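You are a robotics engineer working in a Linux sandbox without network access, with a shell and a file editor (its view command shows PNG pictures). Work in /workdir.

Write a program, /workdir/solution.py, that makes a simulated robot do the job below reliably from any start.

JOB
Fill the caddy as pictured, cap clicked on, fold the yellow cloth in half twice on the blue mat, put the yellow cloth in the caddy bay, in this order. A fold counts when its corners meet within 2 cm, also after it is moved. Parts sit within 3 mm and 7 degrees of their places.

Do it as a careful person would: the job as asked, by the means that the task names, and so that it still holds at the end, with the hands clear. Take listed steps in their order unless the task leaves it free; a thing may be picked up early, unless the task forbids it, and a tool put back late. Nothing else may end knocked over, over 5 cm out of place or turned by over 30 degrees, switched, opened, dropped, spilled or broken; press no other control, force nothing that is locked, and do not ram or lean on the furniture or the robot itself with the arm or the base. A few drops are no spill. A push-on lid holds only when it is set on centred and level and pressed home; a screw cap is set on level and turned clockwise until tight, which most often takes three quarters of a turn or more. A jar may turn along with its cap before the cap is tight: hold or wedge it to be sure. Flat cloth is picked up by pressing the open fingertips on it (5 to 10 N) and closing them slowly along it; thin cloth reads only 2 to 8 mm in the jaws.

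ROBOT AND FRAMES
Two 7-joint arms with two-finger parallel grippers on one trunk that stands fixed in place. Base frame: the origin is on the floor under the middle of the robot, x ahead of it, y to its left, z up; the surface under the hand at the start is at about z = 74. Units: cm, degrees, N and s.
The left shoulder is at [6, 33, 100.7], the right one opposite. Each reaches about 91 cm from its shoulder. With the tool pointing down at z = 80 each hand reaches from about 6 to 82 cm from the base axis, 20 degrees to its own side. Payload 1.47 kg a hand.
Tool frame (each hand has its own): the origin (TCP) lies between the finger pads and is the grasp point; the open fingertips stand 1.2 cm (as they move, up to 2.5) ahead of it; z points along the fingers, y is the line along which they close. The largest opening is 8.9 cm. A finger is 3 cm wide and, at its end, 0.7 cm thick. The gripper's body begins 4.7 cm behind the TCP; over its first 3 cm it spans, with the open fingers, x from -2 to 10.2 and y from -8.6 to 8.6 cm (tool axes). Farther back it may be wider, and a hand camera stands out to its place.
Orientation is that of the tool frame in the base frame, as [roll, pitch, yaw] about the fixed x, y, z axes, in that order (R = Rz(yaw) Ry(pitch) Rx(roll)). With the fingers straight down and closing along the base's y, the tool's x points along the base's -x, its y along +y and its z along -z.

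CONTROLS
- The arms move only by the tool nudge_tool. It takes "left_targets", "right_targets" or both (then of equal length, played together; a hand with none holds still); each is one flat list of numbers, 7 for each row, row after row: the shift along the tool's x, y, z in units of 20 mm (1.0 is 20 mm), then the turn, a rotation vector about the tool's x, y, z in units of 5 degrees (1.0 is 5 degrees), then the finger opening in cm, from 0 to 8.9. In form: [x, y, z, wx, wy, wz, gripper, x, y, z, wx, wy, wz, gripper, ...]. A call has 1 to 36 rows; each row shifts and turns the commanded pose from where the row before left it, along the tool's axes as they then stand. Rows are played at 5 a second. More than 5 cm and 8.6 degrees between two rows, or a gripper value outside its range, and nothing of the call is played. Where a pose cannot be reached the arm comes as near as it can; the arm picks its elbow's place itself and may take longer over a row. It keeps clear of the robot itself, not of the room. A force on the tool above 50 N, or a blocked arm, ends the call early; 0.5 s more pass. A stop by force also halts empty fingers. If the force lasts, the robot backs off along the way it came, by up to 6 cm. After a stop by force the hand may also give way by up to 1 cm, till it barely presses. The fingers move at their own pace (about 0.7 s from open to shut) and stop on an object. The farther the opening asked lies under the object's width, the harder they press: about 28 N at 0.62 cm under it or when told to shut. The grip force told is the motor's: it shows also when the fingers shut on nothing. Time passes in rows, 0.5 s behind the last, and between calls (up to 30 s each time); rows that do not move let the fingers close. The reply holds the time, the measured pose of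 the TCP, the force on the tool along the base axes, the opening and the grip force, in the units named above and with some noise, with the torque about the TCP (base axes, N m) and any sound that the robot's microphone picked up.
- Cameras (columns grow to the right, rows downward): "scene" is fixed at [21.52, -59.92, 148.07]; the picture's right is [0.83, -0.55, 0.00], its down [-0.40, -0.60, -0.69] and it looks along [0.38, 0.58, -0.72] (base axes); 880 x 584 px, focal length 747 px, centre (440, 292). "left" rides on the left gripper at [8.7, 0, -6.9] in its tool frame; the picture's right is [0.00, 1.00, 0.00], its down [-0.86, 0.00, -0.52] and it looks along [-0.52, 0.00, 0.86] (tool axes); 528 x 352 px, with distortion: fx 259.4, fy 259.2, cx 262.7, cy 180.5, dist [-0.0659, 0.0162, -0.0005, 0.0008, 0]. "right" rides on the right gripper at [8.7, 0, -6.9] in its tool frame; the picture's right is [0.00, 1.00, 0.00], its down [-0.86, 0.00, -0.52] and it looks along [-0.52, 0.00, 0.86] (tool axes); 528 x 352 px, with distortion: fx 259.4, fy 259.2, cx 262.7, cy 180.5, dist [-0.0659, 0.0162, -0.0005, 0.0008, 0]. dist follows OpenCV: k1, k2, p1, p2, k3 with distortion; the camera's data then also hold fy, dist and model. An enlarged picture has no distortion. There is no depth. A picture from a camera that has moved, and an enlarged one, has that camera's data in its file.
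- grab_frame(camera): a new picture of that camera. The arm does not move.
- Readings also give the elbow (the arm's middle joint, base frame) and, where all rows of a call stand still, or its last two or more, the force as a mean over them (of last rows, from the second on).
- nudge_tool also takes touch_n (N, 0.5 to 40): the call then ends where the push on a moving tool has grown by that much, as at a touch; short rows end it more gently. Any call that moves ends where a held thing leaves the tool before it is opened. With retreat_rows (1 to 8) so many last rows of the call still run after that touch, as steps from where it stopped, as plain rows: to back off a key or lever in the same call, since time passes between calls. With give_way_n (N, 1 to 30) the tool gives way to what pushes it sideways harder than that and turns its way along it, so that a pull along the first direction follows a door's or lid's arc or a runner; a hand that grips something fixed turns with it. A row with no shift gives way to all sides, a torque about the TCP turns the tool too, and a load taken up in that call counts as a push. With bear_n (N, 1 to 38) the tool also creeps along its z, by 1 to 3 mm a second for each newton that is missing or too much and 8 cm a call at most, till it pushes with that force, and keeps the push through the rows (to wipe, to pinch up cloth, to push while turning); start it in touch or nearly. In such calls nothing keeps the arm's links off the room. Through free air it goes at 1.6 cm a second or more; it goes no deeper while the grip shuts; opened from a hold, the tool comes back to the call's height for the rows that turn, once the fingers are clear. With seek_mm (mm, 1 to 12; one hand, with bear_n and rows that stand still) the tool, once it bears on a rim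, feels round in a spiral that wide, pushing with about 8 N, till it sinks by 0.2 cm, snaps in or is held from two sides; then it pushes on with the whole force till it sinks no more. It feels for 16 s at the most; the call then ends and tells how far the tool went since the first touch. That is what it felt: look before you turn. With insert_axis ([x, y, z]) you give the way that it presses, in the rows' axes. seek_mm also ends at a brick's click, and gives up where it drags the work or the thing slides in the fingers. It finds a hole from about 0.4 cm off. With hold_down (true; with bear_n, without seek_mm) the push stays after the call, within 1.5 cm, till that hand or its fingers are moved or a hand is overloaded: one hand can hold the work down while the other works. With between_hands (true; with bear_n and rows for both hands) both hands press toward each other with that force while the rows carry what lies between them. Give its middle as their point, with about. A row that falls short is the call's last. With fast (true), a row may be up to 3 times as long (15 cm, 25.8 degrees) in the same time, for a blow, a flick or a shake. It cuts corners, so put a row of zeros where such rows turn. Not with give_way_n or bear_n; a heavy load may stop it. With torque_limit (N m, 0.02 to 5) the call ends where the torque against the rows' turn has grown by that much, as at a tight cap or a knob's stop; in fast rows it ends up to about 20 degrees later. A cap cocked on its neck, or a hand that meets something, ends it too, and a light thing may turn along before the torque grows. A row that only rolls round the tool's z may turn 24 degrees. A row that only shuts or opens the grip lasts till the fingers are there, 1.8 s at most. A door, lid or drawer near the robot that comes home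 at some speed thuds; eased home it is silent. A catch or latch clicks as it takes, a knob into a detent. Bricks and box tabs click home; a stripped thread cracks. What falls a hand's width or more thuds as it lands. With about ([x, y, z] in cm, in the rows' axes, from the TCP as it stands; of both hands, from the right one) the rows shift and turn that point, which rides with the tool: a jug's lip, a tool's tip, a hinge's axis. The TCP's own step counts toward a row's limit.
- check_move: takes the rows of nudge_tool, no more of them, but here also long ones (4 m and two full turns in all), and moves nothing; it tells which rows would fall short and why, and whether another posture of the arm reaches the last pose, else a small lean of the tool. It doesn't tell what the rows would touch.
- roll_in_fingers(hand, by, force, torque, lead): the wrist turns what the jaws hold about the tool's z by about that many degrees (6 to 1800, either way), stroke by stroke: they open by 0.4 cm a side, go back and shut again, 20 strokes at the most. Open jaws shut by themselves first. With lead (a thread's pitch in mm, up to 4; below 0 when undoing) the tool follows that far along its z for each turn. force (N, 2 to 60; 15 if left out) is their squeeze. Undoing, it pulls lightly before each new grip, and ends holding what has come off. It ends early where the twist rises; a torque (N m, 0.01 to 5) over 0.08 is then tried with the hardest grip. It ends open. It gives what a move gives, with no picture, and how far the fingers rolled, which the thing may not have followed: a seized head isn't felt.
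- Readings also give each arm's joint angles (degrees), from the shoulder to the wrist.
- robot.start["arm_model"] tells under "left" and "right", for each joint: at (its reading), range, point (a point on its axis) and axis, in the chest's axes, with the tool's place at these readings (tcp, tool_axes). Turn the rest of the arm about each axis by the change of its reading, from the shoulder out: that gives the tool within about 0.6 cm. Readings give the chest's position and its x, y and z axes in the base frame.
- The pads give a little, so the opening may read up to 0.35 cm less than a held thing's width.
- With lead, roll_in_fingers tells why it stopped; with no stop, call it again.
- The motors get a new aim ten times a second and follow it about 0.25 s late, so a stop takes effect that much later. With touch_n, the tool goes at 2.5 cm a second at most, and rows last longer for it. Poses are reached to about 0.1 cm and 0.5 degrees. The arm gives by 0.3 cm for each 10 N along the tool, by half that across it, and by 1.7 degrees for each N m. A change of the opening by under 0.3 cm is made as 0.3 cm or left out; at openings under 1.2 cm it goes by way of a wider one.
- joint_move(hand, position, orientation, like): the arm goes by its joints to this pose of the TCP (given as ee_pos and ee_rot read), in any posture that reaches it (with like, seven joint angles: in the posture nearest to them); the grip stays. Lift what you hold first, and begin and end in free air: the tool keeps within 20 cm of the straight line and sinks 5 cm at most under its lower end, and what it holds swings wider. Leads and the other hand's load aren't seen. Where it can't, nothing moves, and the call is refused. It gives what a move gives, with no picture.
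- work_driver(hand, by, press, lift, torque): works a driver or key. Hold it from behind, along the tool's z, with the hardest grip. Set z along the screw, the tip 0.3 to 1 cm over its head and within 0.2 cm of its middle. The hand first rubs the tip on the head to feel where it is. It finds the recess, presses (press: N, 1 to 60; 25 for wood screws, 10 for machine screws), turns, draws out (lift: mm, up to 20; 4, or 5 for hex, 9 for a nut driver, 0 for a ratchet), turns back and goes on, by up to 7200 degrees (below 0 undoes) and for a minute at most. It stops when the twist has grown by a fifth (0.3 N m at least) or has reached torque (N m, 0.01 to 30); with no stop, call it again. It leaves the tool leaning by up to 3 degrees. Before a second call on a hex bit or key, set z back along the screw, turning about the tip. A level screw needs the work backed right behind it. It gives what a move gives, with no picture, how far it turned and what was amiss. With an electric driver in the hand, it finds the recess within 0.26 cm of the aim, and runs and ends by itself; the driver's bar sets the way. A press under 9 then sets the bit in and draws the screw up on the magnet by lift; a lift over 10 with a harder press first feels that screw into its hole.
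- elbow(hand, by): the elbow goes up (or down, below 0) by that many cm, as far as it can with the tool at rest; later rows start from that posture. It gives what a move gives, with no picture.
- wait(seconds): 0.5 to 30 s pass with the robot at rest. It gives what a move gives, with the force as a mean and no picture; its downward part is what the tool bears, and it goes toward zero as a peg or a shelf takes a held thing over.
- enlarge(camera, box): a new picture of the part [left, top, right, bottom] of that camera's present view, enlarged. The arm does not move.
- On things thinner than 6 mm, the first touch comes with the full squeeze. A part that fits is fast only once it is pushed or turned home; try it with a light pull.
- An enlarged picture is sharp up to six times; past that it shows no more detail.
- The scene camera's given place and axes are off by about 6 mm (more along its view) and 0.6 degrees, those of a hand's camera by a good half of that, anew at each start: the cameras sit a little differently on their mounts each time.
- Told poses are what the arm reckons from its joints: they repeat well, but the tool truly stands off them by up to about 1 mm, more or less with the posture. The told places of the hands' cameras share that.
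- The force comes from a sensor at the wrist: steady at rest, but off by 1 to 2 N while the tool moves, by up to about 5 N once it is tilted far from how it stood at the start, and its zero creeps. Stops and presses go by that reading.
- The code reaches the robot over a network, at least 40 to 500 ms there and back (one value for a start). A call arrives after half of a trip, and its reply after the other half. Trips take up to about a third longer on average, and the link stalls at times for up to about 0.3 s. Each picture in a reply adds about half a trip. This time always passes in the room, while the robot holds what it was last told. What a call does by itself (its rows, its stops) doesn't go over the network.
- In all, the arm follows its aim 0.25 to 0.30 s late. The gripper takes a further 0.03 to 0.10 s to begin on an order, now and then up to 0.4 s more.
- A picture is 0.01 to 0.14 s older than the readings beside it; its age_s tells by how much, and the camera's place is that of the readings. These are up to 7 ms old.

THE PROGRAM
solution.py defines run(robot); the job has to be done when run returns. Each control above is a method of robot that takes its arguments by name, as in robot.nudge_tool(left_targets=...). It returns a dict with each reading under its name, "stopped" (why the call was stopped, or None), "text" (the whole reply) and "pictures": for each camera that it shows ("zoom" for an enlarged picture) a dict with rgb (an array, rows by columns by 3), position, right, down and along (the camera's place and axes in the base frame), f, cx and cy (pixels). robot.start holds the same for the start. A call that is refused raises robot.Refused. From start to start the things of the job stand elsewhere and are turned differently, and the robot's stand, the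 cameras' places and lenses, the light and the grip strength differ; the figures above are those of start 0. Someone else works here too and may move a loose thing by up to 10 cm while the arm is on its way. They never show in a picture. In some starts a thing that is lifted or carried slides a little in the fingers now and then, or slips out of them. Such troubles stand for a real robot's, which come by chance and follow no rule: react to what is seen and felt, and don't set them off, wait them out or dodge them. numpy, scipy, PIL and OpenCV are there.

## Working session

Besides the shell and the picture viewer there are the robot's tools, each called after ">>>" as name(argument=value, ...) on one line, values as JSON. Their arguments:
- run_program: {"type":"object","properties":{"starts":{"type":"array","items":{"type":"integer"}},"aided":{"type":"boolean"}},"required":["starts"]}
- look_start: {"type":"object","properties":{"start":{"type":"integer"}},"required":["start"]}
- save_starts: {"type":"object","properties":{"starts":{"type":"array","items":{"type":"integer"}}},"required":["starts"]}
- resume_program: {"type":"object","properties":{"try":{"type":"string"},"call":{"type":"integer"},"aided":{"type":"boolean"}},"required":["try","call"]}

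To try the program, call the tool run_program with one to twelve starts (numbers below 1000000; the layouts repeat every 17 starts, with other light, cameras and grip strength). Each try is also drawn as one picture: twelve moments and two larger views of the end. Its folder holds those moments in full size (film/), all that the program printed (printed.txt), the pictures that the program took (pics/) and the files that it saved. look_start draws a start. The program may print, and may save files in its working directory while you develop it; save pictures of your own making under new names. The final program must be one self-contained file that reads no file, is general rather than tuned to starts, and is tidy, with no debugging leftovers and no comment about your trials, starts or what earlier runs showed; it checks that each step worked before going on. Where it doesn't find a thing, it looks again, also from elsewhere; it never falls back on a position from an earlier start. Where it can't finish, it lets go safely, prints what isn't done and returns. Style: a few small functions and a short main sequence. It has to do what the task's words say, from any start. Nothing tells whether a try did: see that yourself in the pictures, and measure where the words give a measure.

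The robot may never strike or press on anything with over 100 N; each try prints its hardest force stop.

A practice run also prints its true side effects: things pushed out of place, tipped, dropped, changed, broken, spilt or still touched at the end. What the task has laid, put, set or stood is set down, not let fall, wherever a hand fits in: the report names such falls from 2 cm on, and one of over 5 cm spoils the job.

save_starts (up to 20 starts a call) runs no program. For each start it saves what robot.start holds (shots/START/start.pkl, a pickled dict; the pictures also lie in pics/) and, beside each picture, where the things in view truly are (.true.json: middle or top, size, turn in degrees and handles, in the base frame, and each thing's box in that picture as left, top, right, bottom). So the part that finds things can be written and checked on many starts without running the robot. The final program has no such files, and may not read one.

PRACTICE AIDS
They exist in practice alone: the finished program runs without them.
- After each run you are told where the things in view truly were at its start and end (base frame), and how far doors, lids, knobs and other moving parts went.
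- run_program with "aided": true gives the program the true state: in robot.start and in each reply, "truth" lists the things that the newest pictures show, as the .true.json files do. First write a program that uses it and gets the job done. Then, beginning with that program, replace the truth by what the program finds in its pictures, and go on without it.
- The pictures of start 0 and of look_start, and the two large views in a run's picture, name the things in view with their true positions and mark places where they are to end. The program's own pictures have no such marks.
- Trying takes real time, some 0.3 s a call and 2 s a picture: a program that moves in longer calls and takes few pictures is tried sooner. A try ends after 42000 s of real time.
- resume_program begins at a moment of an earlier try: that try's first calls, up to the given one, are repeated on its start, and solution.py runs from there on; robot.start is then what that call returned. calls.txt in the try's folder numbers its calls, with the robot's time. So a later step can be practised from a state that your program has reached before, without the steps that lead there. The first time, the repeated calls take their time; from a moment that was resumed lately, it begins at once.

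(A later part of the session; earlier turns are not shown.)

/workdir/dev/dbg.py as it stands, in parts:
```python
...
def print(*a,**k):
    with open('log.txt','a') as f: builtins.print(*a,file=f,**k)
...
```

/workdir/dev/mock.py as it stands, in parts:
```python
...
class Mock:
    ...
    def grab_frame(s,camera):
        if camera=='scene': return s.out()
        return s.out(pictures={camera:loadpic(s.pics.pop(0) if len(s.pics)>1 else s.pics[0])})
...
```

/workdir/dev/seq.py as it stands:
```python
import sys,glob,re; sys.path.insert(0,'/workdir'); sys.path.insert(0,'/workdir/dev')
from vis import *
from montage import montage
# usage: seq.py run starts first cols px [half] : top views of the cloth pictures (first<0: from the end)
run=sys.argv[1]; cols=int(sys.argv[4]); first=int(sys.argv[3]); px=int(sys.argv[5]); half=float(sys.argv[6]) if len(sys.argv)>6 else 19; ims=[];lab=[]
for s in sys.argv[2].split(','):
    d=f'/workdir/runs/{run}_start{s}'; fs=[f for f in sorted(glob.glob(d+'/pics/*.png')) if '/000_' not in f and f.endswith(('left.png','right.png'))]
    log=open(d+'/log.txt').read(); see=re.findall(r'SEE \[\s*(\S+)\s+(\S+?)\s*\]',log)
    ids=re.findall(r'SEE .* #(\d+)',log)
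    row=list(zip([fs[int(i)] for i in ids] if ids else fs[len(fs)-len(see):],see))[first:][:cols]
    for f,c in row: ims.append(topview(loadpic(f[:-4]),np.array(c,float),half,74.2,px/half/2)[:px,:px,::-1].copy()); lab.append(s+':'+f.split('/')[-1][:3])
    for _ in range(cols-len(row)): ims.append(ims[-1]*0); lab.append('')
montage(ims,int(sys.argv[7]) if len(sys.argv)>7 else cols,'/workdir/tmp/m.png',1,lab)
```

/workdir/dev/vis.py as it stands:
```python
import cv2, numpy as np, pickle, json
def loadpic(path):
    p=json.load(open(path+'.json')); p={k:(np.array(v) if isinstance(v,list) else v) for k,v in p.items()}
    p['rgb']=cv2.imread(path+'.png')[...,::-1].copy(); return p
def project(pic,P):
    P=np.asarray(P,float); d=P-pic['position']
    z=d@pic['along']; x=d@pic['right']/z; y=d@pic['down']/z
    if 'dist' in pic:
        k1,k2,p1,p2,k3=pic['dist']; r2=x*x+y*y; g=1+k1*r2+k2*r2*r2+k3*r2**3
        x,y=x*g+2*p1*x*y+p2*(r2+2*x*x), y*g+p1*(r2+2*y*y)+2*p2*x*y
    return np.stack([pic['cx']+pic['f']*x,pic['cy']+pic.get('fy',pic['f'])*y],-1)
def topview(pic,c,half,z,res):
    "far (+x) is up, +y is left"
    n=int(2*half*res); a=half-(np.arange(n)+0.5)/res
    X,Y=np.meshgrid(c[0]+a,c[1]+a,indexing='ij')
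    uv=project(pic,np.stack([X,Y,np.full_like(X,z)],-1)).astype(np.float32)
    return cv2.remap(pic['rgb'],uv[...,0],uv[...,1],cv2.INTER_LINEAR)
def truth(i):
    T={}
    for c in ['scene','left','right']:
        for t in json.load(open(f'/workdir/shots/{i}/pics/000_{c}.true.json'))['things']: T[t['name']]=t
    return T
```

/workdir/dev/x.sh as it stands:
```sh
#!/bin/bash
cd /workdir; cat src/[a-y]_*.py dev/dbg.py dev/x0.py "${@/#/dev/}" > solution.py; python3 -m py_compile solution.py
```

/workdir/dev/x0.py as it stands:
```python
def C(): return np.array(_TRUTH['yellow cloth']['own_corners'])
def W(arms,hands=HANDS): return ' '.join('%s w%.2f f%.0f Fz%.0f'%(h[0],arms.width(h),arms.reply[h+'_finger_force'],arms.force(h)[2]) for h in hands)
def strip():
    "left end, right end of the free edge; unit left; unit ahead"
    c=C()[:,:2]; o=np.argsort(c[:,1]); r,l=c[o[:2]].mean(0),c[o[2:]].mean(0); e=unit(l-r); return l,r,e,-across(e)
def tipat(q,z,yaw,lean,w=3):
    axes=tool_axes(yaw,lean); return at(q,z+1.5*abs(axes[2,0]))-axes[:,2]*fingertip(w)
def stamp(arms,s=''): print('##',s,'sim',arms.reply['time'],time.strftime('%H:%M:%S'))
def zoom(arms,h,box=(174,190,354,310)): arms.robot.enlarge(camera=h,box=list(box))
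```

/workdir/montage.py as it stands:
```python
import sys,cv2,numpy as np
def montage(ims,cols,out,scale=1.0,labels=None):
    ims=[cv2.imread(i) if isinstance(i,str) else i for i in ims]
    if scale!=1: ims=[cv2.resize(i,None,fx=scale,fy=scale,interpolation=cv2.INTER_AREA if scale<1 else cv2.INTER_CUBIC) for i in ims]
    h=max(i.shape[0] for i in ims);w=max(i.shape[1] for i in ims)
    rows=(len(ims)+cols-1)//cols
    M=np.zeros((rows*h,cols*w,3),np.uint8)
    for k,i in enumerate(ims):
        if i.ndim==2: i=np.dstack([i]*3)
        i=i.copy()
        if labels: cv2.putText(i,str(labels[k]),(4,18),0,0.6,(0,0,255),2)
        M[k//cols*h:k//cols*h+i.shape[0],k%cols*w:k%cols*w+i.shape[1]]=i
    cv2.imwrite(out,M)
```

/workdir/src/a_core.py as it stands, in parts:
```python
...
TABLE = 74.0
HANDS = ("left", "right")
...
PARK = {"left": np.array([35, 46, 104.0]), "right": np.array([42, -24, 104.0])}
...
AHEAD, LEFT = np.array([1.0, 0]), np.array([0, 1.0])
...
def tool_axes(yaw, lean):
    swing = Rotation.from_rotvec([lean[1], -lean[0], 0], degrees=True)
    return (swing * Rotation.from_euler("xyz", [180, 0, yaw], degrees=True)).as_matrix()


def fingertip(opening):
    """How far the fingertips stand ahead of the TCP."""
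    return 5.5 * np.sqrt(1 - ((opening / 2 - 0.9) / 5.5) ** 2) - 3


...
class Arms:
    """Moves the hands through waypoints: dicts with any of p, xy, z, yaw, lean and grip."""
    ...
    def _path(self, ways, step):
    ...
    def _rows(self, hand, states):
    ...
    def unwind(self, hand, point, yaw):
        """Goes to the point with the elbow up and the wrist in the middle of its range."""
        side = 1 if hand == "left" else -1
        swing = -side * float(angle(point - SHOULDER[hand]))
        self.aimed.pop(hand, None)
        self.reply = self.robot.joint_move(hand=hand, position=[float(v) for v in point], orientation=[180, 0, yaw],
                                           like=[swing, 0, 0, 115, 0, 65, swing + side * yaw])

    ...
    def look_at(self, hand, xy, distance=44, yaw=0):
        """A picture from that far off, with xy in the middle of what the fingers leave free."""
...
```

View /workdir/tmp/m.png

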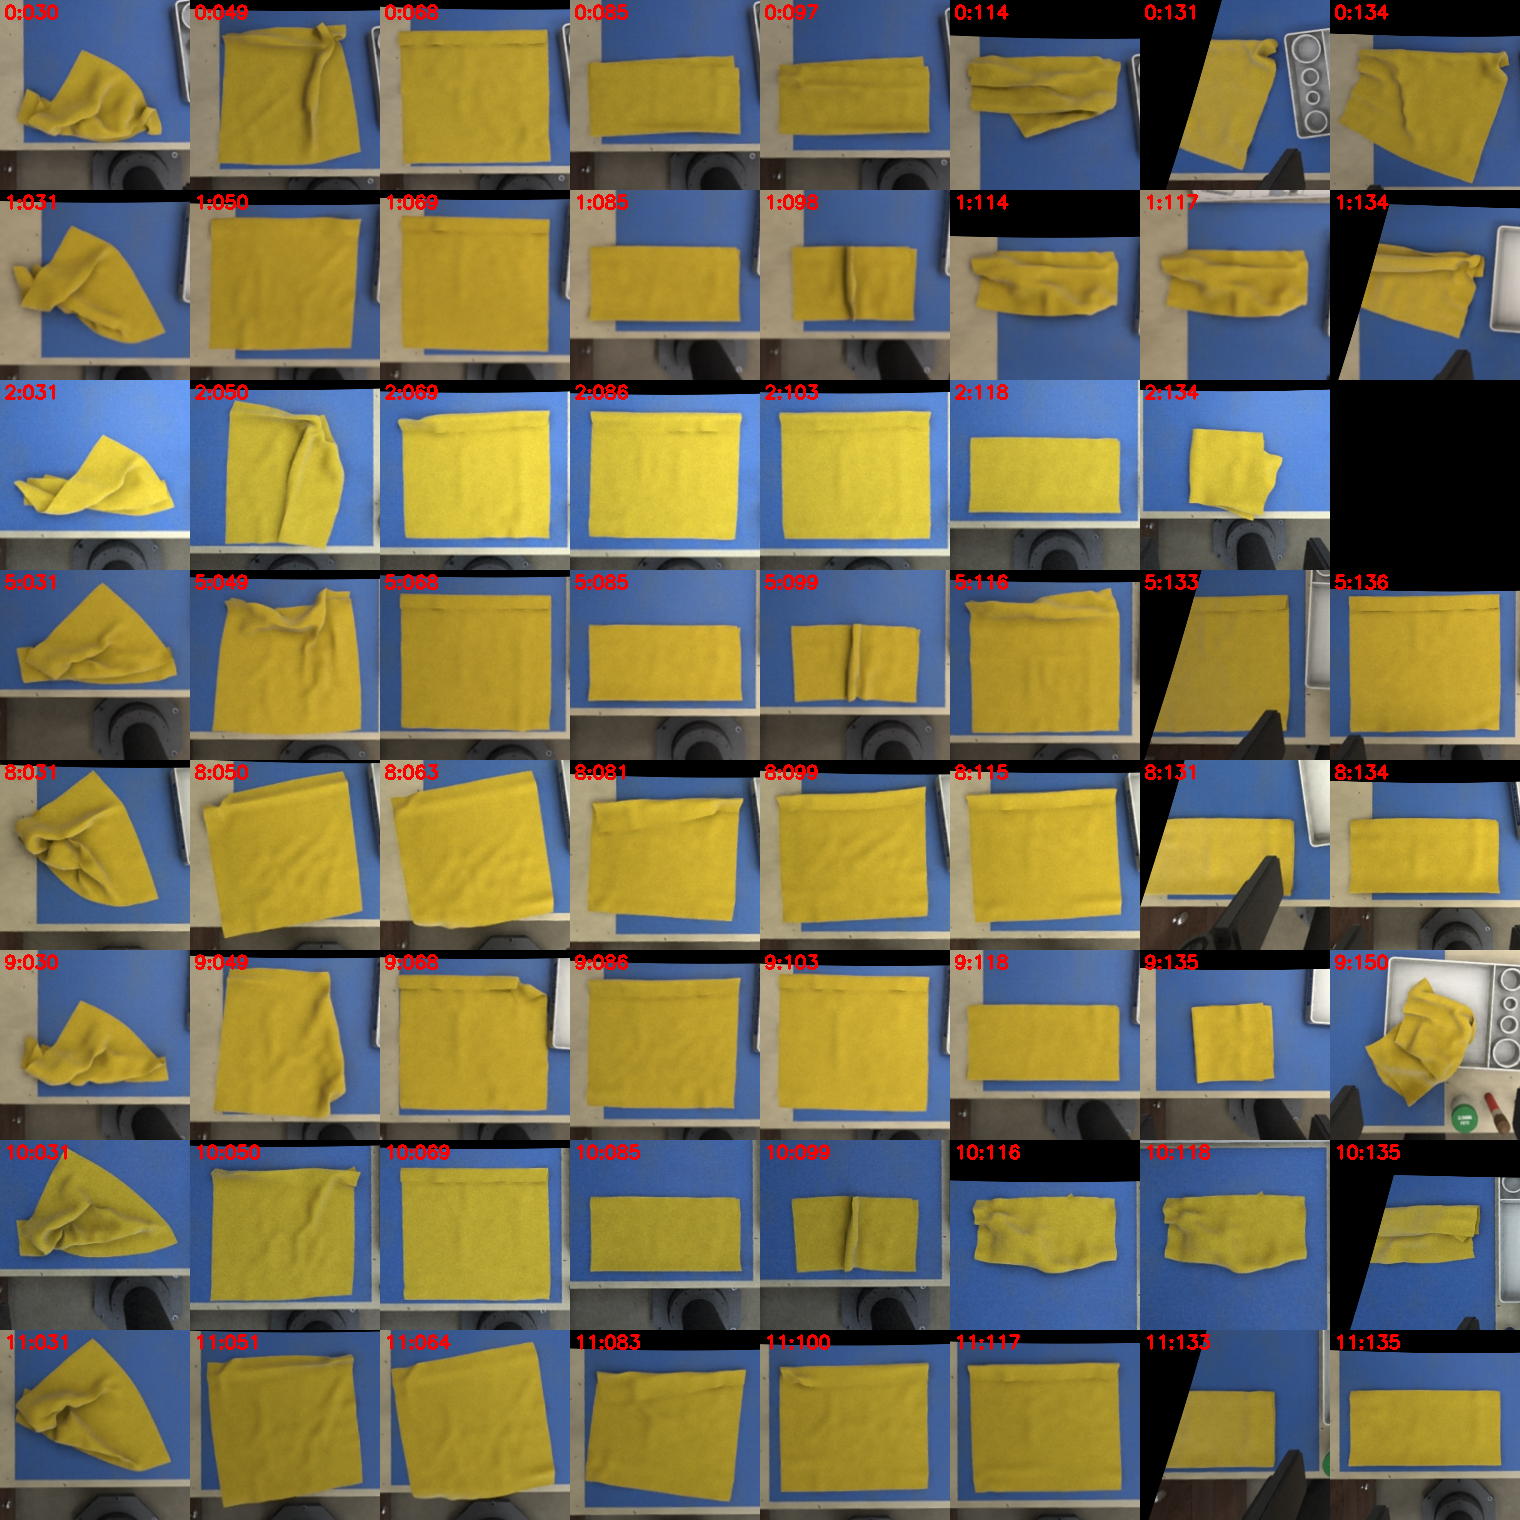

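```bash
cd /workdir; for k in 1 2 3 5 7 9 10 14 16; do echo "== $k"; grep -B1 -A12 FOLD2 runs/034_start$k/log.txt | grep -vE "SPREAD|taut" | sed -E 's/\[array.*\)\] //; s/Pinch\(spot=array//g; s/, yaw=[^l]*lean=array//g; s/area.*turn [-0-9.]*//' | cut -c1-170 | head -$([ $k = 9 -o $k = 14 -o $k = 16 ] && echo 14 || echo 7) | awk '/UPSET/{exit} {print}'; done
```

```text
== 1
  SEE [41.09 19.35]  |48.4,34.0,0.2 48.2,4.8,0.3 47.7,4.0,0.2 47.8,33.4,0.1| gap 30.0/30.0 148.1 19:34
FOLD2 ([47.47, 19.4 ])([-9.  , -0.06])) ([34.7 , 19.31])([12.  ,  0.09]))
  pinched l w1.04 f17 Fz22 r w0.35 f22 Fz18 |48.8,31.7,0.2 47.3,6.7,0.5 47.0,5.8,0.2 48.3,31.2,0.1| gap 26.0/26.0
  freed l w0.43 f6 Fz-0 r w0.35 f21 Fz-0
== 2
  SEE [50.45  6.73]  |58.0,21.6,0.5 57.8,-7.7,0.2 57.4,-8.2,0.2 57.6,21.1,0.3| gap 29.8/29.8 231.1 19:42
FOLD2 ([56.8 ,  6.68])([-9.  ,  0.08])) ([44.1 ,  6.78])([12. , -0.1]))
  pinched l w1.12 f23 Fz20 r w0.48 f6 Fz18 |58.3,19.1,0.6 57.3,-5.7,0.3 57.0,-6.2,0.2 58.1,18.7,0.3| gap 25.3/25.3
  freed l w1.12 f22 Fz-1 r w0.48 f6 Fz-0
  carried l w1.12 f22 Fz-1 r w0.48 f5 Fz-0 |55.6,4.4,0.9 57.0,-1.3,1.3 53.0,-0.4,0.2 52.3,6.0,0.2| gap 8.7/8.8
  carried l w1.12 f22 Fz-1 r w0.48 f5 Fz0 |55.7,5.1,0.2 56.8,4.9,0.7 51.9,1.1,0.4 51.9,6.8,0.2| gap 6.2/6.2
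  SEE [48.51 10.33]  |55.6,4.5,0.2 57.1,4.8,0.2 52.1,0.9,0.3 51.9,6.8,0.2| gap 6.3/6.3 266.9 19:45
== 3
  SEE [40.94 10.95]  |48.4,25.9,0.4 48.2,-3.4,0.4 47.9,-4.1,0.2 47.8,25.3,0.2| gap 30.0/30.0 158.7 19:35
FOLD2 ([47.33, 10.97])([-9.  , -0.03])) ([34.55, 10.93])([12.  ,  0.04]))
  pinched l w1.04 f18 Fz20 r w1.09 f24 Fz20 |49.3,23.4,0.5 47.7,-1.2,0.4 47.6,-1.9,0.2 48.8,22.9,0.2| gap 25.4/25.4
  freed l w0.99 f19 Fz0 r w1.04 f23 Fz0
  carried l w0.88 f18 Fz0 r w1.04 f22 Fz0 |46.7,2.7,0.9 48.3,-1.6,1.5 42.9,-0.2,0.2 36.1,8.6,0.2| gap 15.9/16.0
  carried l w0.91 f18 Fz1 r w1.04 f22 Fz3 |47.3,5.1,0.2 48.1,5.2,0.2 37.8,-2.0,0.2 36.1,10.3,0.3| gap 13.0/13.0
  SEE [38.82  8.18]  |47.6,5.0,0.2 48.6,5.2,0.2 37.9,-2.7,0.2 36.1,9.7,0.2| gap 13.3/13.3 193.4 19:38
== 5
  SEE [50.28 16.07]  |57.8,31.1,0.3 57.6,1.9,0.4 57.2,1.1,0.2 57.1,30.7,0.2| gap 30.0/30.0 152.1 19:36
FOLD2 ([56.58, 16.07])([-9.,  0.])) ([43.98, 16.07])([12.,  0.]))
  pinched l w1.15 f20 Fz20 r w0.35 f20 Fz17 |58.3,28.7,0.4 56.9,3.9,0.4 56.5,3.0,0.2 57.9,28.3,0.2| gap 25.8/25.8
  freed l w1.12 f21 Fz0 r w0.35 f20 Fz0
== 7
  SEE [45.47 10.63]  |52.7,25.6,0.4 52.7,-3.6,0.3 52.3,-4.5,0.2 52.4,25.0,0.2| gap 30.1/30.1 148.8 19:34
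FOLD2 ([51.82, 10.63])([-9.,  0.])) ([39.12, 10.63])([12.,  0.]))
  pinched l w1.12 f19 Fz20 r w0.55 f9 Fz16 |53.6,23.2,0.4 52.5,-1.7,0.4 52.3,-2.8,0.2 53.3,22.6,0.2| gap 26.0/26.0
  freed l w1.08 f17 Fz0 r w0.48 f8 Fz0
  carried l w1.08 f17 Fz0 r w0.48 f8 Fz0 |51.5,4.4,1.3 53.4,-4.2,2.3 50.8,6.5,0.2 47.9,6.3,0.4| gap 11.9/12.0
  carried l w1.08 f18 Fz0 r w0.48 f8 Fz2 |51.6,5.1,0.5 54.5,6.5,0.2 50.6,6.5,0.2 47.6,7.3,0.2| gap 6.9/6.9
  SEE [44.5  10.81]  |51.6,5.1,0.5 54.5,6.3,0.2 50.6,6.5,0.2 47.6,7.4,0.2| gap 7.0/7.0 182.0 19:37
== 9
  SEE [40.9  22.04]  |48.4,36.8,0.2 48.4,7.4,0.2 48.0,7.0,0.2 48.0,36.5,0.1| gap 29.8/29.8 223.7 19:42
FOLD2 ([47.3 , 22.04])([-9.,  0.])) ([34.5 , 22.04])([12.,  0.]))
  pinched l w0.99 f16 Fz22 r w0.91 f20 Fz17 |49.0,34.4,0.5 48.0,9.6,0.3 47.6,8.8,0.2 48.7,34.1,0.2| gap 25.6/25.6
  freed l w0.46 f5 Fz0 r w0.84 f18 Fz-0
  carried l w0.46 f5 Fz0 r w0.84 f18 Fz-0 |48.3,8.1,1.5 48.5,4.3,2.1 47.9,7.2,0.2 47.5,7.8,0.3| gap 3.8/4.1
  carried l w0.49 f5 Fz0 r w0.84 f18 Fz0 |48.2,12.8,0.2 48.7,13.0,0.6 48.2,11.2,0.3 47.4,11.5,0.2| gap 2.0/2.0
  SEE [40.74 18.58]  |48.2,12.8,0.2 48.7,12.8,0.6 48.1,11.2,0.3 47.4,11.5,0.2| gap 1.8/1.9 258.9 19:45
BAY [41.6  10.94]
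  pinched r w1.25 f17 Fz24 |47.1,14.8,1.3 46.7,12.7,3.4 46.6,12.0,2.1 46.8,14.0,1.3| gap 2.8/3.0
  freed r w1.18 f14 Fz-0
  hanging r w1.18 f14 Fz-1 |48.3,14.4,0.2 47.6,17.1,20.6 32.4,14.3,6.9 45.6,11.6,0.2| gap 15.9/21.2
  over r w1.10 f12 Fz-0 |48.1,7.2,3.5 47.8,1.2,9.2 48.6,-12.0,0.7 46.0,4.4,0.2| gap 19.2/19.4
  laid [55.41 -5.68 78.04] [86.4   0.2  -0.01] |48.1,7.3,3.4 57.8,0.3,0.7 47.6,-10.4,0.6 46.0,4.4,0.2| gap 17.7/17.9
  opened r w6.57 f2 Fz6 |48.0,7.3,3.5 59.4,-1.8,0.7 46.4,-10.2,0.6 46.0,4.4,0.2| gap 17.6/17.8
== 10
  SEE [45.88 15.72]  |53.3,30.7,0.4 53.0,1.5,0.3 52.8,0.8,0.2 53.0,30.1,0.2| gap 29.9/29.9 156.5 19:36
FOLD2 ([52.18, 15.72])([-9.,  0.])) ([39.57, 15.72])([12.,  0.]))
  pinched l w1.08 f18 Fz19 r w0.36 f16 Fz20 |53.8,28.0,0.4 52.2,3.5,0.4 52.0,2.6,0.2 53.4,27.6,0.2| gap 25.5/25.5
  freed l w1.04 f16 Fz1 r w0.36 f27 Fz0
== 14
  SEE [60.27 10.32]  |67.6,25.3,0.3 67.5,-4.1,0.3 66.9,-4.7,0.2 67.0,24.7,0.2| gap 30.0/30.0 149.6 19:35
FOLD2 ([66.57, 10.32])([-9.,  0.])) ([53.97, 10.32])([12.,  0.]))
  pinched l w0.68 f22 Fz18 r w0.52 f7 Fz18 |68.2,22.6,0.4 67.3,-1.8,0.4 66.9,-2.5,0.2 67.6,22.3,0.3| gap 25.1/25.1
  freed l w0.40 f4 Fz0 r w0.48 f5 Fz-0
  carried l w0.40 f4 Fz-0 r w0.48 f6 Fz-1 |67.8,0.5,1.4 67.5,-3.6,2.7 67.3,-1.4,0.5 67.4,-1.1,1.0| gap 4.1/4.3
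  carried l w0.52 f8 Fz3 r w0.48 f6 Fz-0 |67.9,5.7,0.2 67.8,5.4,0.8 67.5,3.9,0.2 67.6,5.0,0.3| gap 1.8/1.8
  SEE [60.14 10.98]  |67.5,5.0,0.2 67.4,4.4,0.8 66.9,3.2,0.2 67.1,4.3,0.3| gap 1.9/1.9 184.5 19:38
BAY [60.34  3.3 ]
  scooped r w0.72 f6 Fz12 -0.6194031355718295 |66.0,5.1,0.2 66.9,5.7,3.2 66.5,5.2,2.9 65.7,4.6,0.4| gap 1.6/3.2
  freed r w0.56 f1 Fz-0 |66.0,5.0,0.3 66.3,4.6,3.2 65.5,4.0,2.5 65.4,4.4,0.5| gap 1.1/2.9
  hanging r w0.56 f1 Fz-1 |65.8,1.3,7.4 66.5,7.6,25.4 65.3,6.5,24.4 65.8,6.7,22.9| gap 6.3/19.1
  over r w0.56 f1 Fz-1 |67.0,-19.8,0.5 75.1,-24.7,14.7 74.3,-22.9,13.8 74.9,-23.6,12.9| gap 9.5/17.1
  laid [ 67.7  -18.79  78.03] [-90.1  -0.   -0.1] |65.8,-24.0,0.5 65.4,-25.2,3.8 64.6,-23.1,1.5 65.3,-21.3,2.6| gap 3.9/4.1
  SEE [ 71.23 -17.93]  |65.8,-24.2,0.5 64.7,-24.7,1.6 64.2,-23.6,1.1 64.1,-21.3,1.1| gap 3.5/3.5 207.7 19:41
== 16
  SEE [50.74 24.45]  |57.7,39.6,0.4 57.8,10.3,0.2 57.7,9.4,0.3 58.1,38.8,0.4| gap 30.2/30.2 193.8 19:38
FOLD2 ([57.04, 24.47])([-9.  , -0.03])) ([44.44, 24.44])([12.  ,  0.03]))
  pinched l w1.24 f15 Fz20 r w0.55 f10 Fz17 |58.3,37.4,0.4 57.6,12.3,0.2 57.7,12.0,0.4 58.4,36.6,0.5| gap 25.4/25.4
  freed l w1.20 f15 Fz0 r w0.48 f9 Fz-0
  carried l w1.20 f14 Fz0 r w0.48 f8 Fz-0 |53.7,14.8,0.2 53.9,13.4,0.2 56.6,11.0,0.5 56.9,12.2,1.7| gap 4.8/4.8
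  carried l w1.20 f14 Fz0 r w0.48 f8 Fz-0 |54.2,15.3,0.2 54.1,12.9,0.2 56.5,13.7,0.6 57.8,16.1,0.2| gap 4.9/4.9
  SEE [49.58 20.84]  |54.2,15.3,0.2 54.0,12.6,0.2 56.3,13.6,0.2 57.8,16.1,0.2| gap 5.2/5.2 235.2 19:42
BAY [52.05 12.93]
  pinched r w0.81 f10 Fz21 |54.3,17.4,0.2 54.5,14.9,0.2 56.4,14.9,0.8 57.4,16.7,1.2| gap 3.4/3.6
  freed r w0.53 f4 Fz-0
  hanging r w0.53 f4 Fz-1 |54.4,18.4,18.2 55.5,18.6,21.0 56.8,18.7,23.4 55.1,15.2,17.0| gap 3.9/7.5
  over r w0.53 f4 Fz-0 |71.3,-5.4,7.1 72.5,-5.1,9.9 73.9,-4.8,12.1 72.4,-8.7,6.5| gap 4.2/7.0
  laid [ 68.99 -11.05  77.85] [-1.1  -0.09  0.5 ] |71.3,-9.6,0.7 70.7,-13.1,0.5 73.8,-12.2,1.4 73.9,-6.6,1.9| gap 7.2/7.4
  opened r w6.55 f2 Fz6 |71.3,-8.4,0.7 70.2,-15.7,0.7 73.6,-15.5,0.5 73.9,-5.6,1.9| gap 10.8/10.8
```

```bash
cd /workdir; python3 dev/seq.py 034 3,7,9,14,16,2 -2 2 300 13 6
```

```text
(no output)
```

View /workdir/tmp/m.png

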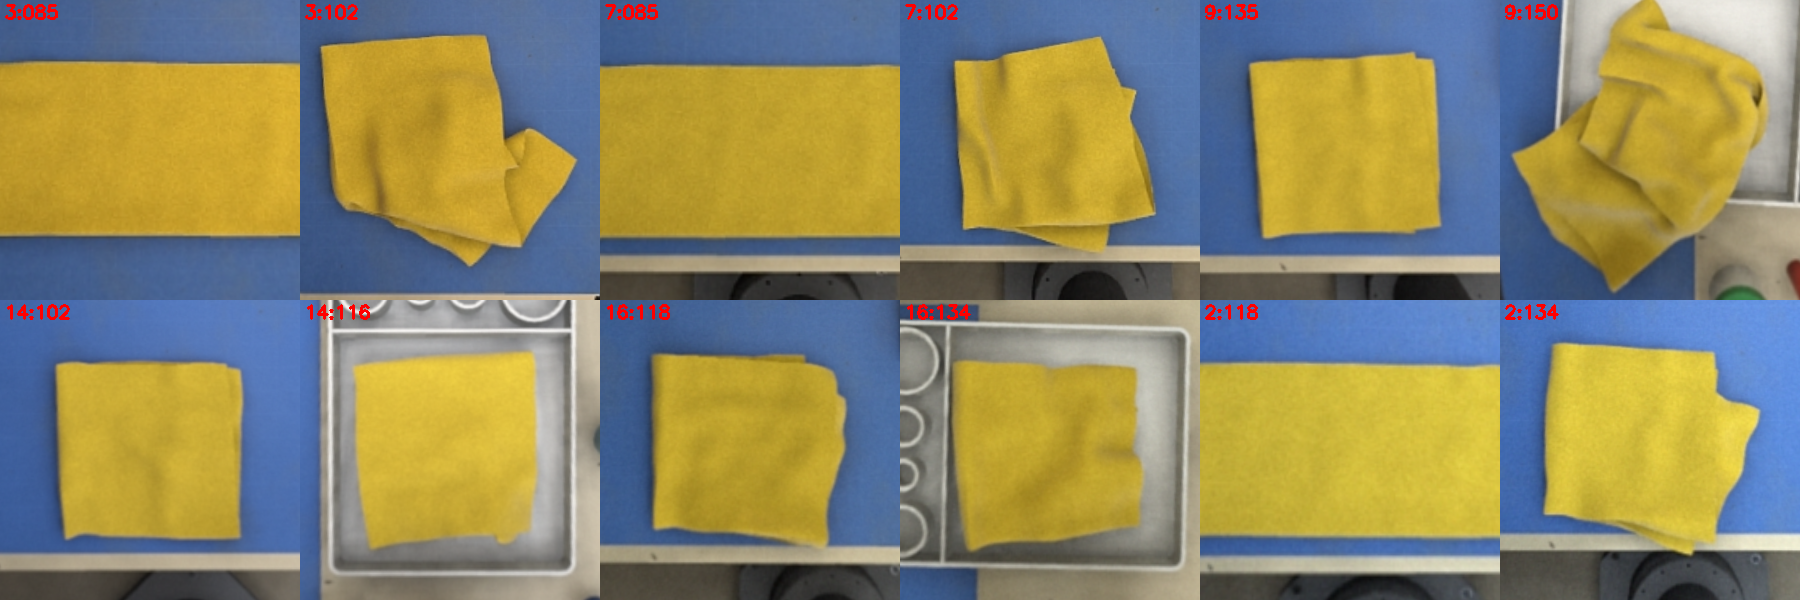

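```bash
cd /workdir; cat > dev/x2.py <<'E'
def run(robot):
    arms=Arms(robot)
    for hand in HANDS: arms.unwind(hand,PARK[hand],0)
    for y in (0,6,12,18):
        for yaw in (90,-90):
            out=[]
            arms.unwind('right',np.array([36,y-5,95.]),yaw)
            for xe in (23.7,28.7):
                for tilt in (20,25,30,35,40):
                    axes=tool_axes(yaw,AHEAD*tilt); u=axes[:,1]*np.sign(axes[0,1])
                    def wp(x,z,o): return dict(p=np.array([xe+x,y,TABLE+z])+u*o/2-axes[:,2]*fingertip(o),yaw=yaw,lean=AHEAD*tilt,grip=o)
                    path=arms._path({'right':[wp(-4.3,6,8),wp(-4.3,-2.3,8),wp(0,0.7,0.5)]},4.5)['right']
                    r=robot.check_move(right_targets=arms._rows('right',path))
                    t=r['text']; out.append('%.0f/%d:%s'%(xe,tilt,'ok' if 'short' not in t else 'X'))
                    if tilt in (30,) and xe<25: print('   ',t[:330].replace('\n',' '))
            print(y,yaw,out)
    arms.unwind('right',np.array([36,6,95.]),90); arms.look_at('left',np.array([20,10.]),40,yaw=90); robot.grab_frame(camera='scene')
E
dev/x.sh x2.py
```

```text
(no output)
```

>>> run_program(starts=[3], aided=true)

```text
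start 3: the program ran to its end; ended at 67 s after 94 calls; force stops 0; side effects: none; picture: runs/035_start3/film.png
truly, at the start (base frame, cm): white caddy middle [47.9, -19.4, 75.3], turned -88.0 degrees; screen spray middle [35.5, -35.0, 79.3], turned -30.0 degrees; dust brush middle [31.2, -22.0, 78.4], turned -90.0 degrees; swab tube middle [29.4, -14.8, 78.0], turned -55.0 degrees; cleaning putty pot middle [28.9, -27.8, 76.1], turned -117.0 degrees; spray cap middle [43.3, -35.9, 75.4], turned 68.0 degrees; yellow cloth middle [48.3, 37.9, 75.4], its own corners [[53.7, 42.8, 74.1], [44.8, 40.5, 74.1], [37.4, 30.2, 74.2], [58.9, 34.9, 74.1]], 29% lying open; blue mat top [45.2, 13.5, 74.1], turned -90.0 degrees; caddy bay top [44.4, -19.5, 74.4], turned -88.0 degrees; wide white plug middle [49.0, -38.8, 74.4], turned -90.0 degrees; white charging lead middle [37.6, -41.5, 74.2]; blue cased phone middle [63.2, -40.1, 78.9], turned -90.0 degrees; slim white plug middle [49.0, -44.2, 74.4], turned -90.0 degrees; caddy leaflet middle [74.9, 12.5, 87.3], turned -91.0 degrees; wide black plug middle [49.0, -49.8, 74.4], turned -90.0 degrees; black charging lead middle [37.6, -52.5, 74.2]
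truly, at the end (base frame, cm): white caddy middle [47.9, -19.4, 75.3], turned -88.0 degrees; screen spray middle [35.5, -35.0, 79.3], turned -30.0 degrees; dust brush middle [31.2, -22.0, 78.4], turned -90.0 degrees; swab tube middle [29.4, -14.8, 78.0], turned -55.0 degrees; cleaning putty pot middle [28.9, -27.8, 76.1], turned -117.0 degrees; spray cap middle [43.3, -35.9, 75.4], turned 68.0 degrees; yellow cloth middle [48.3, 37.9, 75.4], its own corners [[53.7, 42.8, 74.1], [44.8, 40.5, 74.1], [37.4, 30.2, 74.2], [58.9, 34.9, 74.1]], 29% lying open; blue mat top [45.2, 13.5, 74.1], turned -90.0 degrees; caddy bay top [44.4, -19.5, 74.4], turned -88.0 degrees; caddy leaflet middle [74.9, 12.5, 87.3], turned -91.0 degrees
```

```bash
cd /workdir; cat runs/035_start3/log.txt | cut -c1-340; ls runs/035_start3/pics; cat runs/035_start3/printed.txt | tail -5
```

```text
    right hand would fall short: row 7 (row 7: the arm would meet the robot's body; short by 0.9 cm and 0.0 degrees; another posture of the arm reaches the last pose)
0 90 ['24/20:ok', '24/25:X', '24/30:X', '24/35:X', '24/40:X', '29/20:ok', '29/25:ok', '29/30:ok', '29/35:ok', '29/40:ok']
    right hand would fall short: row 7 (row 7: the arm would meet the robot's body; short by 1.0 cm and 0.0 degrees; another posture of the arm reaches the last pose)
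0 -90 ['24/20:ok', '24/25:X', '24/30:X', '24/35:X', '24/40:X', '29/20:ok', '29/25:ok', '29/30:ok', '29/35:ok', '29/40:ok']
    right hand would fall short: row 7 (row 7: the arm would meet the robot's body; short by 0.9 cm and 0.0 degrees; another posture of the arm reaches the last pose)
6 90 ['24/20:ok', '24/25:ok', '24/30:X', '24/35:X', '24/40:X', '29/20:ok', '29/25:ok', '29/30:ok', '29/35:ok', '29/40:ok']
    right hand would fall short: row 7 (row 7: the arm would meet the robot's body; short by 0.9 cm and 0.0 degrees; another posture of the arm reaches the last pose)
6 -90 ['24/20:ok', '24/25:X', '24/30:X', '24/35:X', '24/40:X', '29/20:ok', '29/25:ok', '29/30:ok', '29/35:ok', '29/40:X']
    right hand would fall short: row 7 (row 7: the arm would meet the robot's body; short by 0.9 cm and 0.0 degrees; another posture of the arm reaches the last pose)
12 90 ['24/20:ok', '24/25:ok', '24/30:X', '24/35:X', '24/40:X', '29/20:ok', '29/25:ok', '29/30:ok', '29/35:ok', '29/40:ok']
    right hand would fall short: row 7 (row 7: the arm would meet the robot's body; short by 1.7 cm and 0.0 degrees; another posture of the arm reaches the last pose)
12 -90 ['24/20:ok', '24/25:X', '24/30:X', '24/35:X', '24/40:X', '29/20:ok', '29/25:ok', '29/30:ok', '29/35:X', '29/40:X']
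    right hand would fall short: row 5, 6, 7 (row 5: the arm would meet the other arm; short by 2.4 cm and 4.0 degrees; no clear posture reaches the last pose from here; it does with the tool turned by [0.0, 15.0, 0.0] degrees about the base axes)
18 90 ['24/20:X', '24/25:X', '24/30:X', '24/35:X', '24/40:X', '29/20:ok', '29/25:ok', '29/30:X', '29/35:X', '29/40:X']
    right hand would fall short: row 5, 6, 7 (row 5: the arm would meet the other arm; short by 2.6 cm and 4.0 degrees; no clear posture reaches the last pose from here; it does with the tool turned by [0.0, 15.0, 0.0] degrees about the base axes)
18 -90 ['24/20:X', '24/25:X', '24/30:X', '24/35:X', '24/40:X', '29/20:ok', '29/25:ok', '29/30:X', '29/35:X', '29/40:X']
000_left.json
000_left.png
000_right.json
000_right.png
000_scene.json
000_scene.png
102_left.json
102_left.png
103_scene.json
103_scene.png
```

```bash
cd /workdir; ls; ls dev src; wc -l src/*; cat src/a_core.py
```

```text
__pycache__
dev
montage.py
pics
runs
shots
solution.py
src
start0
tmp
dev:
b.sh
dbg.py
e1.py
e10.py
e11.py
e12.py
e13.py
e14.py
e15.py
e16.py
e17.py
e18.py
e19.py
e2.py
e20.py
e3.py
e4.py
e5.py
e6.py
e7.py
e8.py
e9.py
kin.py
last.sh
lastn.sh
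lib0.py
lib1.py
lib2.py
lib3.py
lib4.py
lib5.py
m1.py
m2.py
m3.py
mk.sh
mock.py
mon.py
old_d_cloth.txt
seq.py
tab.py
v.py
vis.py
x.sh
x0.py
x1.py
x2.py

src:
a_core.py
b_find.py
c_fill.py
d_cloth.py
  257 src/a_core.py
  231 src/b_find.py
  269 src/c_fill.py
  267 src/d_cloth.py
 1024 total
"""Fill the cleaning caddy, fold the yellow cloth twice on the blue mat and lay it in the caddy's bay.

Units are cm, degrees and N, in the base frame.  A hand's attitude is a yaw (where its camera side
points) and a lean (a level vector, in degrees, toward which the fingertips swing out).
"""
from collections import namedtuple

import cv2
import numpy as np
from scipy.ndimage import gaussian_filter1d, minimum_filter1d
from scipy.optimize import least_squares
from scipy.spatial.transform import Rotation

TABLE = 74.0
HANDS = ("left", "right")
SHOULDER = {"left": np.array([6, 33, 100.7]), "right": np.array([6, -33, 100.7])}
WRIST_BACK, WRIST_REACH = 24, 68.5
OPEN, GIVE = 8.9, 0.042
CARRY = TABLE + 19
PARK = {"left": np.array([35, 46, 104.0]), "right": np.array([42, -24, 104.0])}
CAMERA, CLEAR_SIGHT = np.array([8.7, 0, -6.9]), np.array([-0.33, 0, 0.944])
UPRIGHT = np.zeros(2)
AHEAD, LEFT = np.array([1.0, 0]), np.array([0, 1.0])


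class Stuck(Exception):
    """A step could not be finished."""


class Upset(Exception):
    """A move was stopped by a knock or a slip."""


# ---------------------------------------------------------------- geometry

def at(xy, z):
    return np.array([xy[0], xy[1], z], float)


def length(v):
    return np.linalg.norm(v, axis=-1)


def unit(v):
    return v / np.maximum(length(v), 1e-9)[..., None]


def angle(v):
    return np.degrees(np.arctan2(v[1], v[0]))


def heading(degrees):
    return np.stack([np.cos(np.radians(degrees)), np.sin(np.radians(degrees))], -1)


def wrap(degrees):
    return (degrees + 180) % 360 - 180


def across(v):
    """The level vector turned a quarter turn to the left."""
    return np.stack([-v[..., 1], v[..., 0]], -1)


def placed(points, pose):
    """Points given in a frame that stands at pose (x, y, yaw), in the base frame."""
    out = np.array(points, float)
    ahead = heading(pose[2])
    out[..., :2] = pose[:2] + out[..., :1] * ahead + out[..., 1:2] * across(ahead)
    return out


def tool_axes(yaw, lean):
    swing = Rotation.from_rotvec([lean[1], -lean[0], 0], degrees=True)
    return (swing * Rotation.from_euler("xyz", [180, 0, yaw], degrees=True)).as_matrix()


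def fingertip(opening):
    """How far the fingertips stand ahead of the TCP."""
    return 5.5 * np.sqrt(1 - ((opening / 2 - 0.9) / 5.5) ** 2) - 3


def reaches(hand, point, lean):
    wrist = point - WRIST_BACK * tool_axes(0, lean)[:, 2] - SHOULDER[hand]
    return length(wrist) <= WRIST_REACH


def lean_to_reach(hand, point, axis=None, lean=UPRIGHT):
    """This lean with the least added (along axis, else away from the shoulder) that brings the point within reach."""
    outward = unit(point[:2] - SHOULDER[hand][:2])
    axis = outward if axis is None else axis * np.sign(axis @ outward)
    return lean + axis * next((tilt for tilt in range(40) if reaches(hand, point, lean + axis * tilt)), 40)


# ---------------------------------------------------------------- pictures

class Shot:
    """A picture with its camera; mount (3 shifts, 3 turns) corrects the camera's told place."""

    def __init__(self, picture, mount):
        self.picture = picture
        self.rgb = np.ascontiguousarray(picture["rgb"], np.float32)
        self.remount(mount)

    def remount(self, mount):
        axes = np.array([self.picture[name] for name in ("right", "down", "along")], float)
        self.eye = np.array(self.picture["position"], float) + mount[:3] @ axes
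        self.axes = Rotation.from_rotvec(mount[3:], degrees=True).as_matrix() @ axes

    def pixel(self, points):
        seen = (points - self.eye) @ self.axes.T
        x, y = np.moveaxis(np.clip(seen[..., :2] / np.maximum(seen[..., 2:], 0.1), -1.6, 1.6), -1, 0)
        k1, k2, p1, p2, k3 = self.picture.get("dist", [0] * 5)
        r2 = x * x + y * y
        gain = 1 + r2 * (k1 + r2 * (k2 + r2 * k3))
        x, y = (x * gain + 2 * p1 * x * y + p2 * (r2 + 2 * x * x),
                y * gain + 2 * p2 * x * y + p1 * (r2 + 2 * y * y))
        f = self.picture["f"]
        return np.stack([self.picture["cx"] + f * x, self.picture["cy"] + self.picture.get("fy", f) * y], -1)

    def colour(self, points):
        """The colours at these points; black outside the picture."""
        pixels = self.pixel(points).astype(np.float32).reshape(-1, 2)
        padded = np.resize(pixels, (len(pixels) // 1000 + 1, 1000, 2))
        colours = cv2.remap(self.rgb, padded, None, cv2.INTER_LINEAR).reshape(-1, 3)
        return colours[:len(pixels)].reshape(points.shape)


def grid(centre, half, step, z):
    """Points on a level square, indexed by x, then y."""
    offsets = np.arange(-half, half + step / 2, step)
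    x, y = np.meshgrid(centre[0] + offsets, centre[1] + offsets, indexing="ij")
    return np.stack([x, y, np.full_like(x, z)], -1)


def has_colour(rgb, hue, spread, saturation):
    hsv = cv2.cvtColor(np.ascontiguousarray(rgb, np.float32).reshape(-1, 1, 3), cv2.COLOR_RGB2HSV).reshape(rgb.shape)
    return (abs(wrap(hsv[..., 0] - hue)) < spread) & (hsv[..., 1] > saturation) & (hsv[..., 2] > 30)


# ---------------------------------------------------------------- arms

class Arms:
    """Moves the hands through waypoints: dicts with any of p, xy, z, yaw, lean and grip."""

    FIELDS = {"p": slice(0, 3), "xy": slice(0, 2), "z": 2, "yaw": 3, "lean": slice(4, 6), "grip": 6}

    def __init__(self, robot):
        self.robot, self.reply = robot, robot.start
        self.grip = {hand: min(self.width(hand), OPEN) for hand in HANDS}
        self.mount = {hand: np.zeros(6) for hand in HANDS}
        self.aimed = {}

    def position(self, hand):
        return np.array(self.reply[hand + "_ee_pos"], float)

    def width(self, hand):
        return self.reply[hand + "_gripper_width"]

    def force(self, hand):
        return np.array(self.reply[hand + "_wrist_force"], float)

    def state(self, hand):
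        """x, y, z, yaw, lean (2) and grip that the next row starts from."""
        if hand in self.aimed:
            return self.aimed[hand].copy()
        axes = Rotation.from_euler("xyz", self.reply[hand + "_ee_rot"], degrees=True).as_matrix()
        lean = unit(axes[:2, 2]) * np.degrees(np.arccos(np.clip(-axes[2, 2], -1, 1)))
        yaw = -angle((tool_axes(0, lean).T @ axes)[:, 0])
        wound = self.reply[hand + "_joint angles"][6] * (1 if hand == "left" else -1)
        wound += angle(self.position(hand) - SHOULDER[hand])
        return np.r_[self.position(hand), wound + wrap(yaw - wound), lean, self.grip[hand]]

    def _path(self, ways, step):
        now = {hand: self.state(hand) for hand in ways}
        path = {hand: [] for hand in ways}
        for waypoints in zip(*ways.values()):
            goal = {hand: now[hand].copy() for hand in ways}
            for hand, waypoint in zip(ways, waypoints):
                for name, value in waypoint.items():
                    goal[hand][self.FIELDS[name]] = value
            gaps = [goal[hand] - now[hand] for hand in ways]
            count = int(max(max(length(gap[:3]) / step, length(gap[3:6]) / 7.8) for gap in gaps)) + 1
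            for hand in ways:
                states = np.linspace(now[hand], goal[hand], count + 1)[1:]
                states[:, 6] = goal[hand][6]
                path[hand] += list(states)
            now = goal
        return path

    def _rows(self, hand, states):
        rows, before = [], self.state(hand)
        for state in states:
            axes = tool_axes(before[3], before[4:6])
            turn = Rotation.from_matrix(axes.T @ tool_axes(state[3], state[4:6])).as_rotvec(degrees=True)
            rows += [*(state[:3] - before[:3]) @ axes / 2, *turn / 5, state[6]]
            before = state
        return [float(number) for number in rows]

    def move(self, ways, step=4.5, **options):
        """Plays the hands' waypoints together; False if a touch that was asked for ended the move."""
        path = self._path(ways, step)
        for first in range(0, len(next(iter(path.values()))), 36):
            piece = {hand: states[first:first + 36] for hand, states in path.items()}
            rows = {hand + "_targets": self._rows(hand, states) for hand, states in piece.items()}
            self.reply = self.robot.nudge_tool(**rows, **options)
            for hand, states in piece.items():
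                self.grip[hand], self.aimed[hand] = states[-1][6], states[-1]
                pressing = length(self.force(hand)) > 4 and length(self.position(hand) - states[-1][:3]) < 3
                if self.reply["stopped"] or "bear_n" in options or not pressing:
                    del self.aimed[hand]
                if "bear_n" in options and not self.reply["stopped"]:
                    self.aimed[hand] = self.state(hand) - np.eye(7)[2] * GIVE * options["bear_n"]
            if self.reply["stopped"]:
                if "touch_n" in options and "as much as was asked" in self.reply["stopped"]:
                    return False
                raise Upset(self.reply["stopped"])
        return True

    def go(self, hand, *waypoints, **options):
        return self.move({hand: waypoints}, **options)

    def unwind(self, hand, point, yaw):
        """Goes to the point with the elbow up and the wrist in the middle of its range."""
        side = 1 if hand == "left" else -1
        swing = -side * float(angle(point - SHOULDER[hand]))
        self.aimed.pop(hand, None)
        self.reply = self.robot.joint_move(hand=hand, position=[float(v) for v in point], orientation=[180, 0, yaw],
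                                           like=[swing, 0, 0, 115, 0, 65, swing + side * yaw])

    def look(self, hand):
        return Shot(self.robot.grab_frame(camera=hand)["pictures"][hand], self.mount[hand])

    def look_at(self, hand, xy, distance=44, yaw=0):
        """A picture from that far off, with xy in the middle of what the fingers leave free."""
        for tilt in range(45):
            lean = heading(yaw) * 15 + unit(xy - SHOULDER[hand][:2]) * tilt
            point = at(xy, TABLE) - tool_axes(yaw, lean) @ (CAMERA + distance * CLEAR_SIGHT)
            if reaches(hand, point, lean):
                break
        self.rise(hand)
        self.go(hand, dict(p=point, yaw=yaw, lean=lean, grip=OPEN))
        return self.look(hand)

    def above(self, hand, z):
        """The waypoint over the hand's place, at least this high."""
        point = at(self.position(hand), max(self.position(hand)[2], z))
        return dict(p=point, lean=lean_to_reach(hand, point, lean=self.state(hand)[4:6]))

    def rise(self, hand):
        if self.position(hand)[2] < CARRY - 1:
            self.go(hand, self.above(hand, CARRY))

    def park(self, hand):
        self.rise(hand)
        if length(self.position(hand) - PARK[hand]) > 1:
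            self.go(hand, dict(p=PARK[hand], yaw=0, lean=UPRIGHT, grip=OPEN))
```

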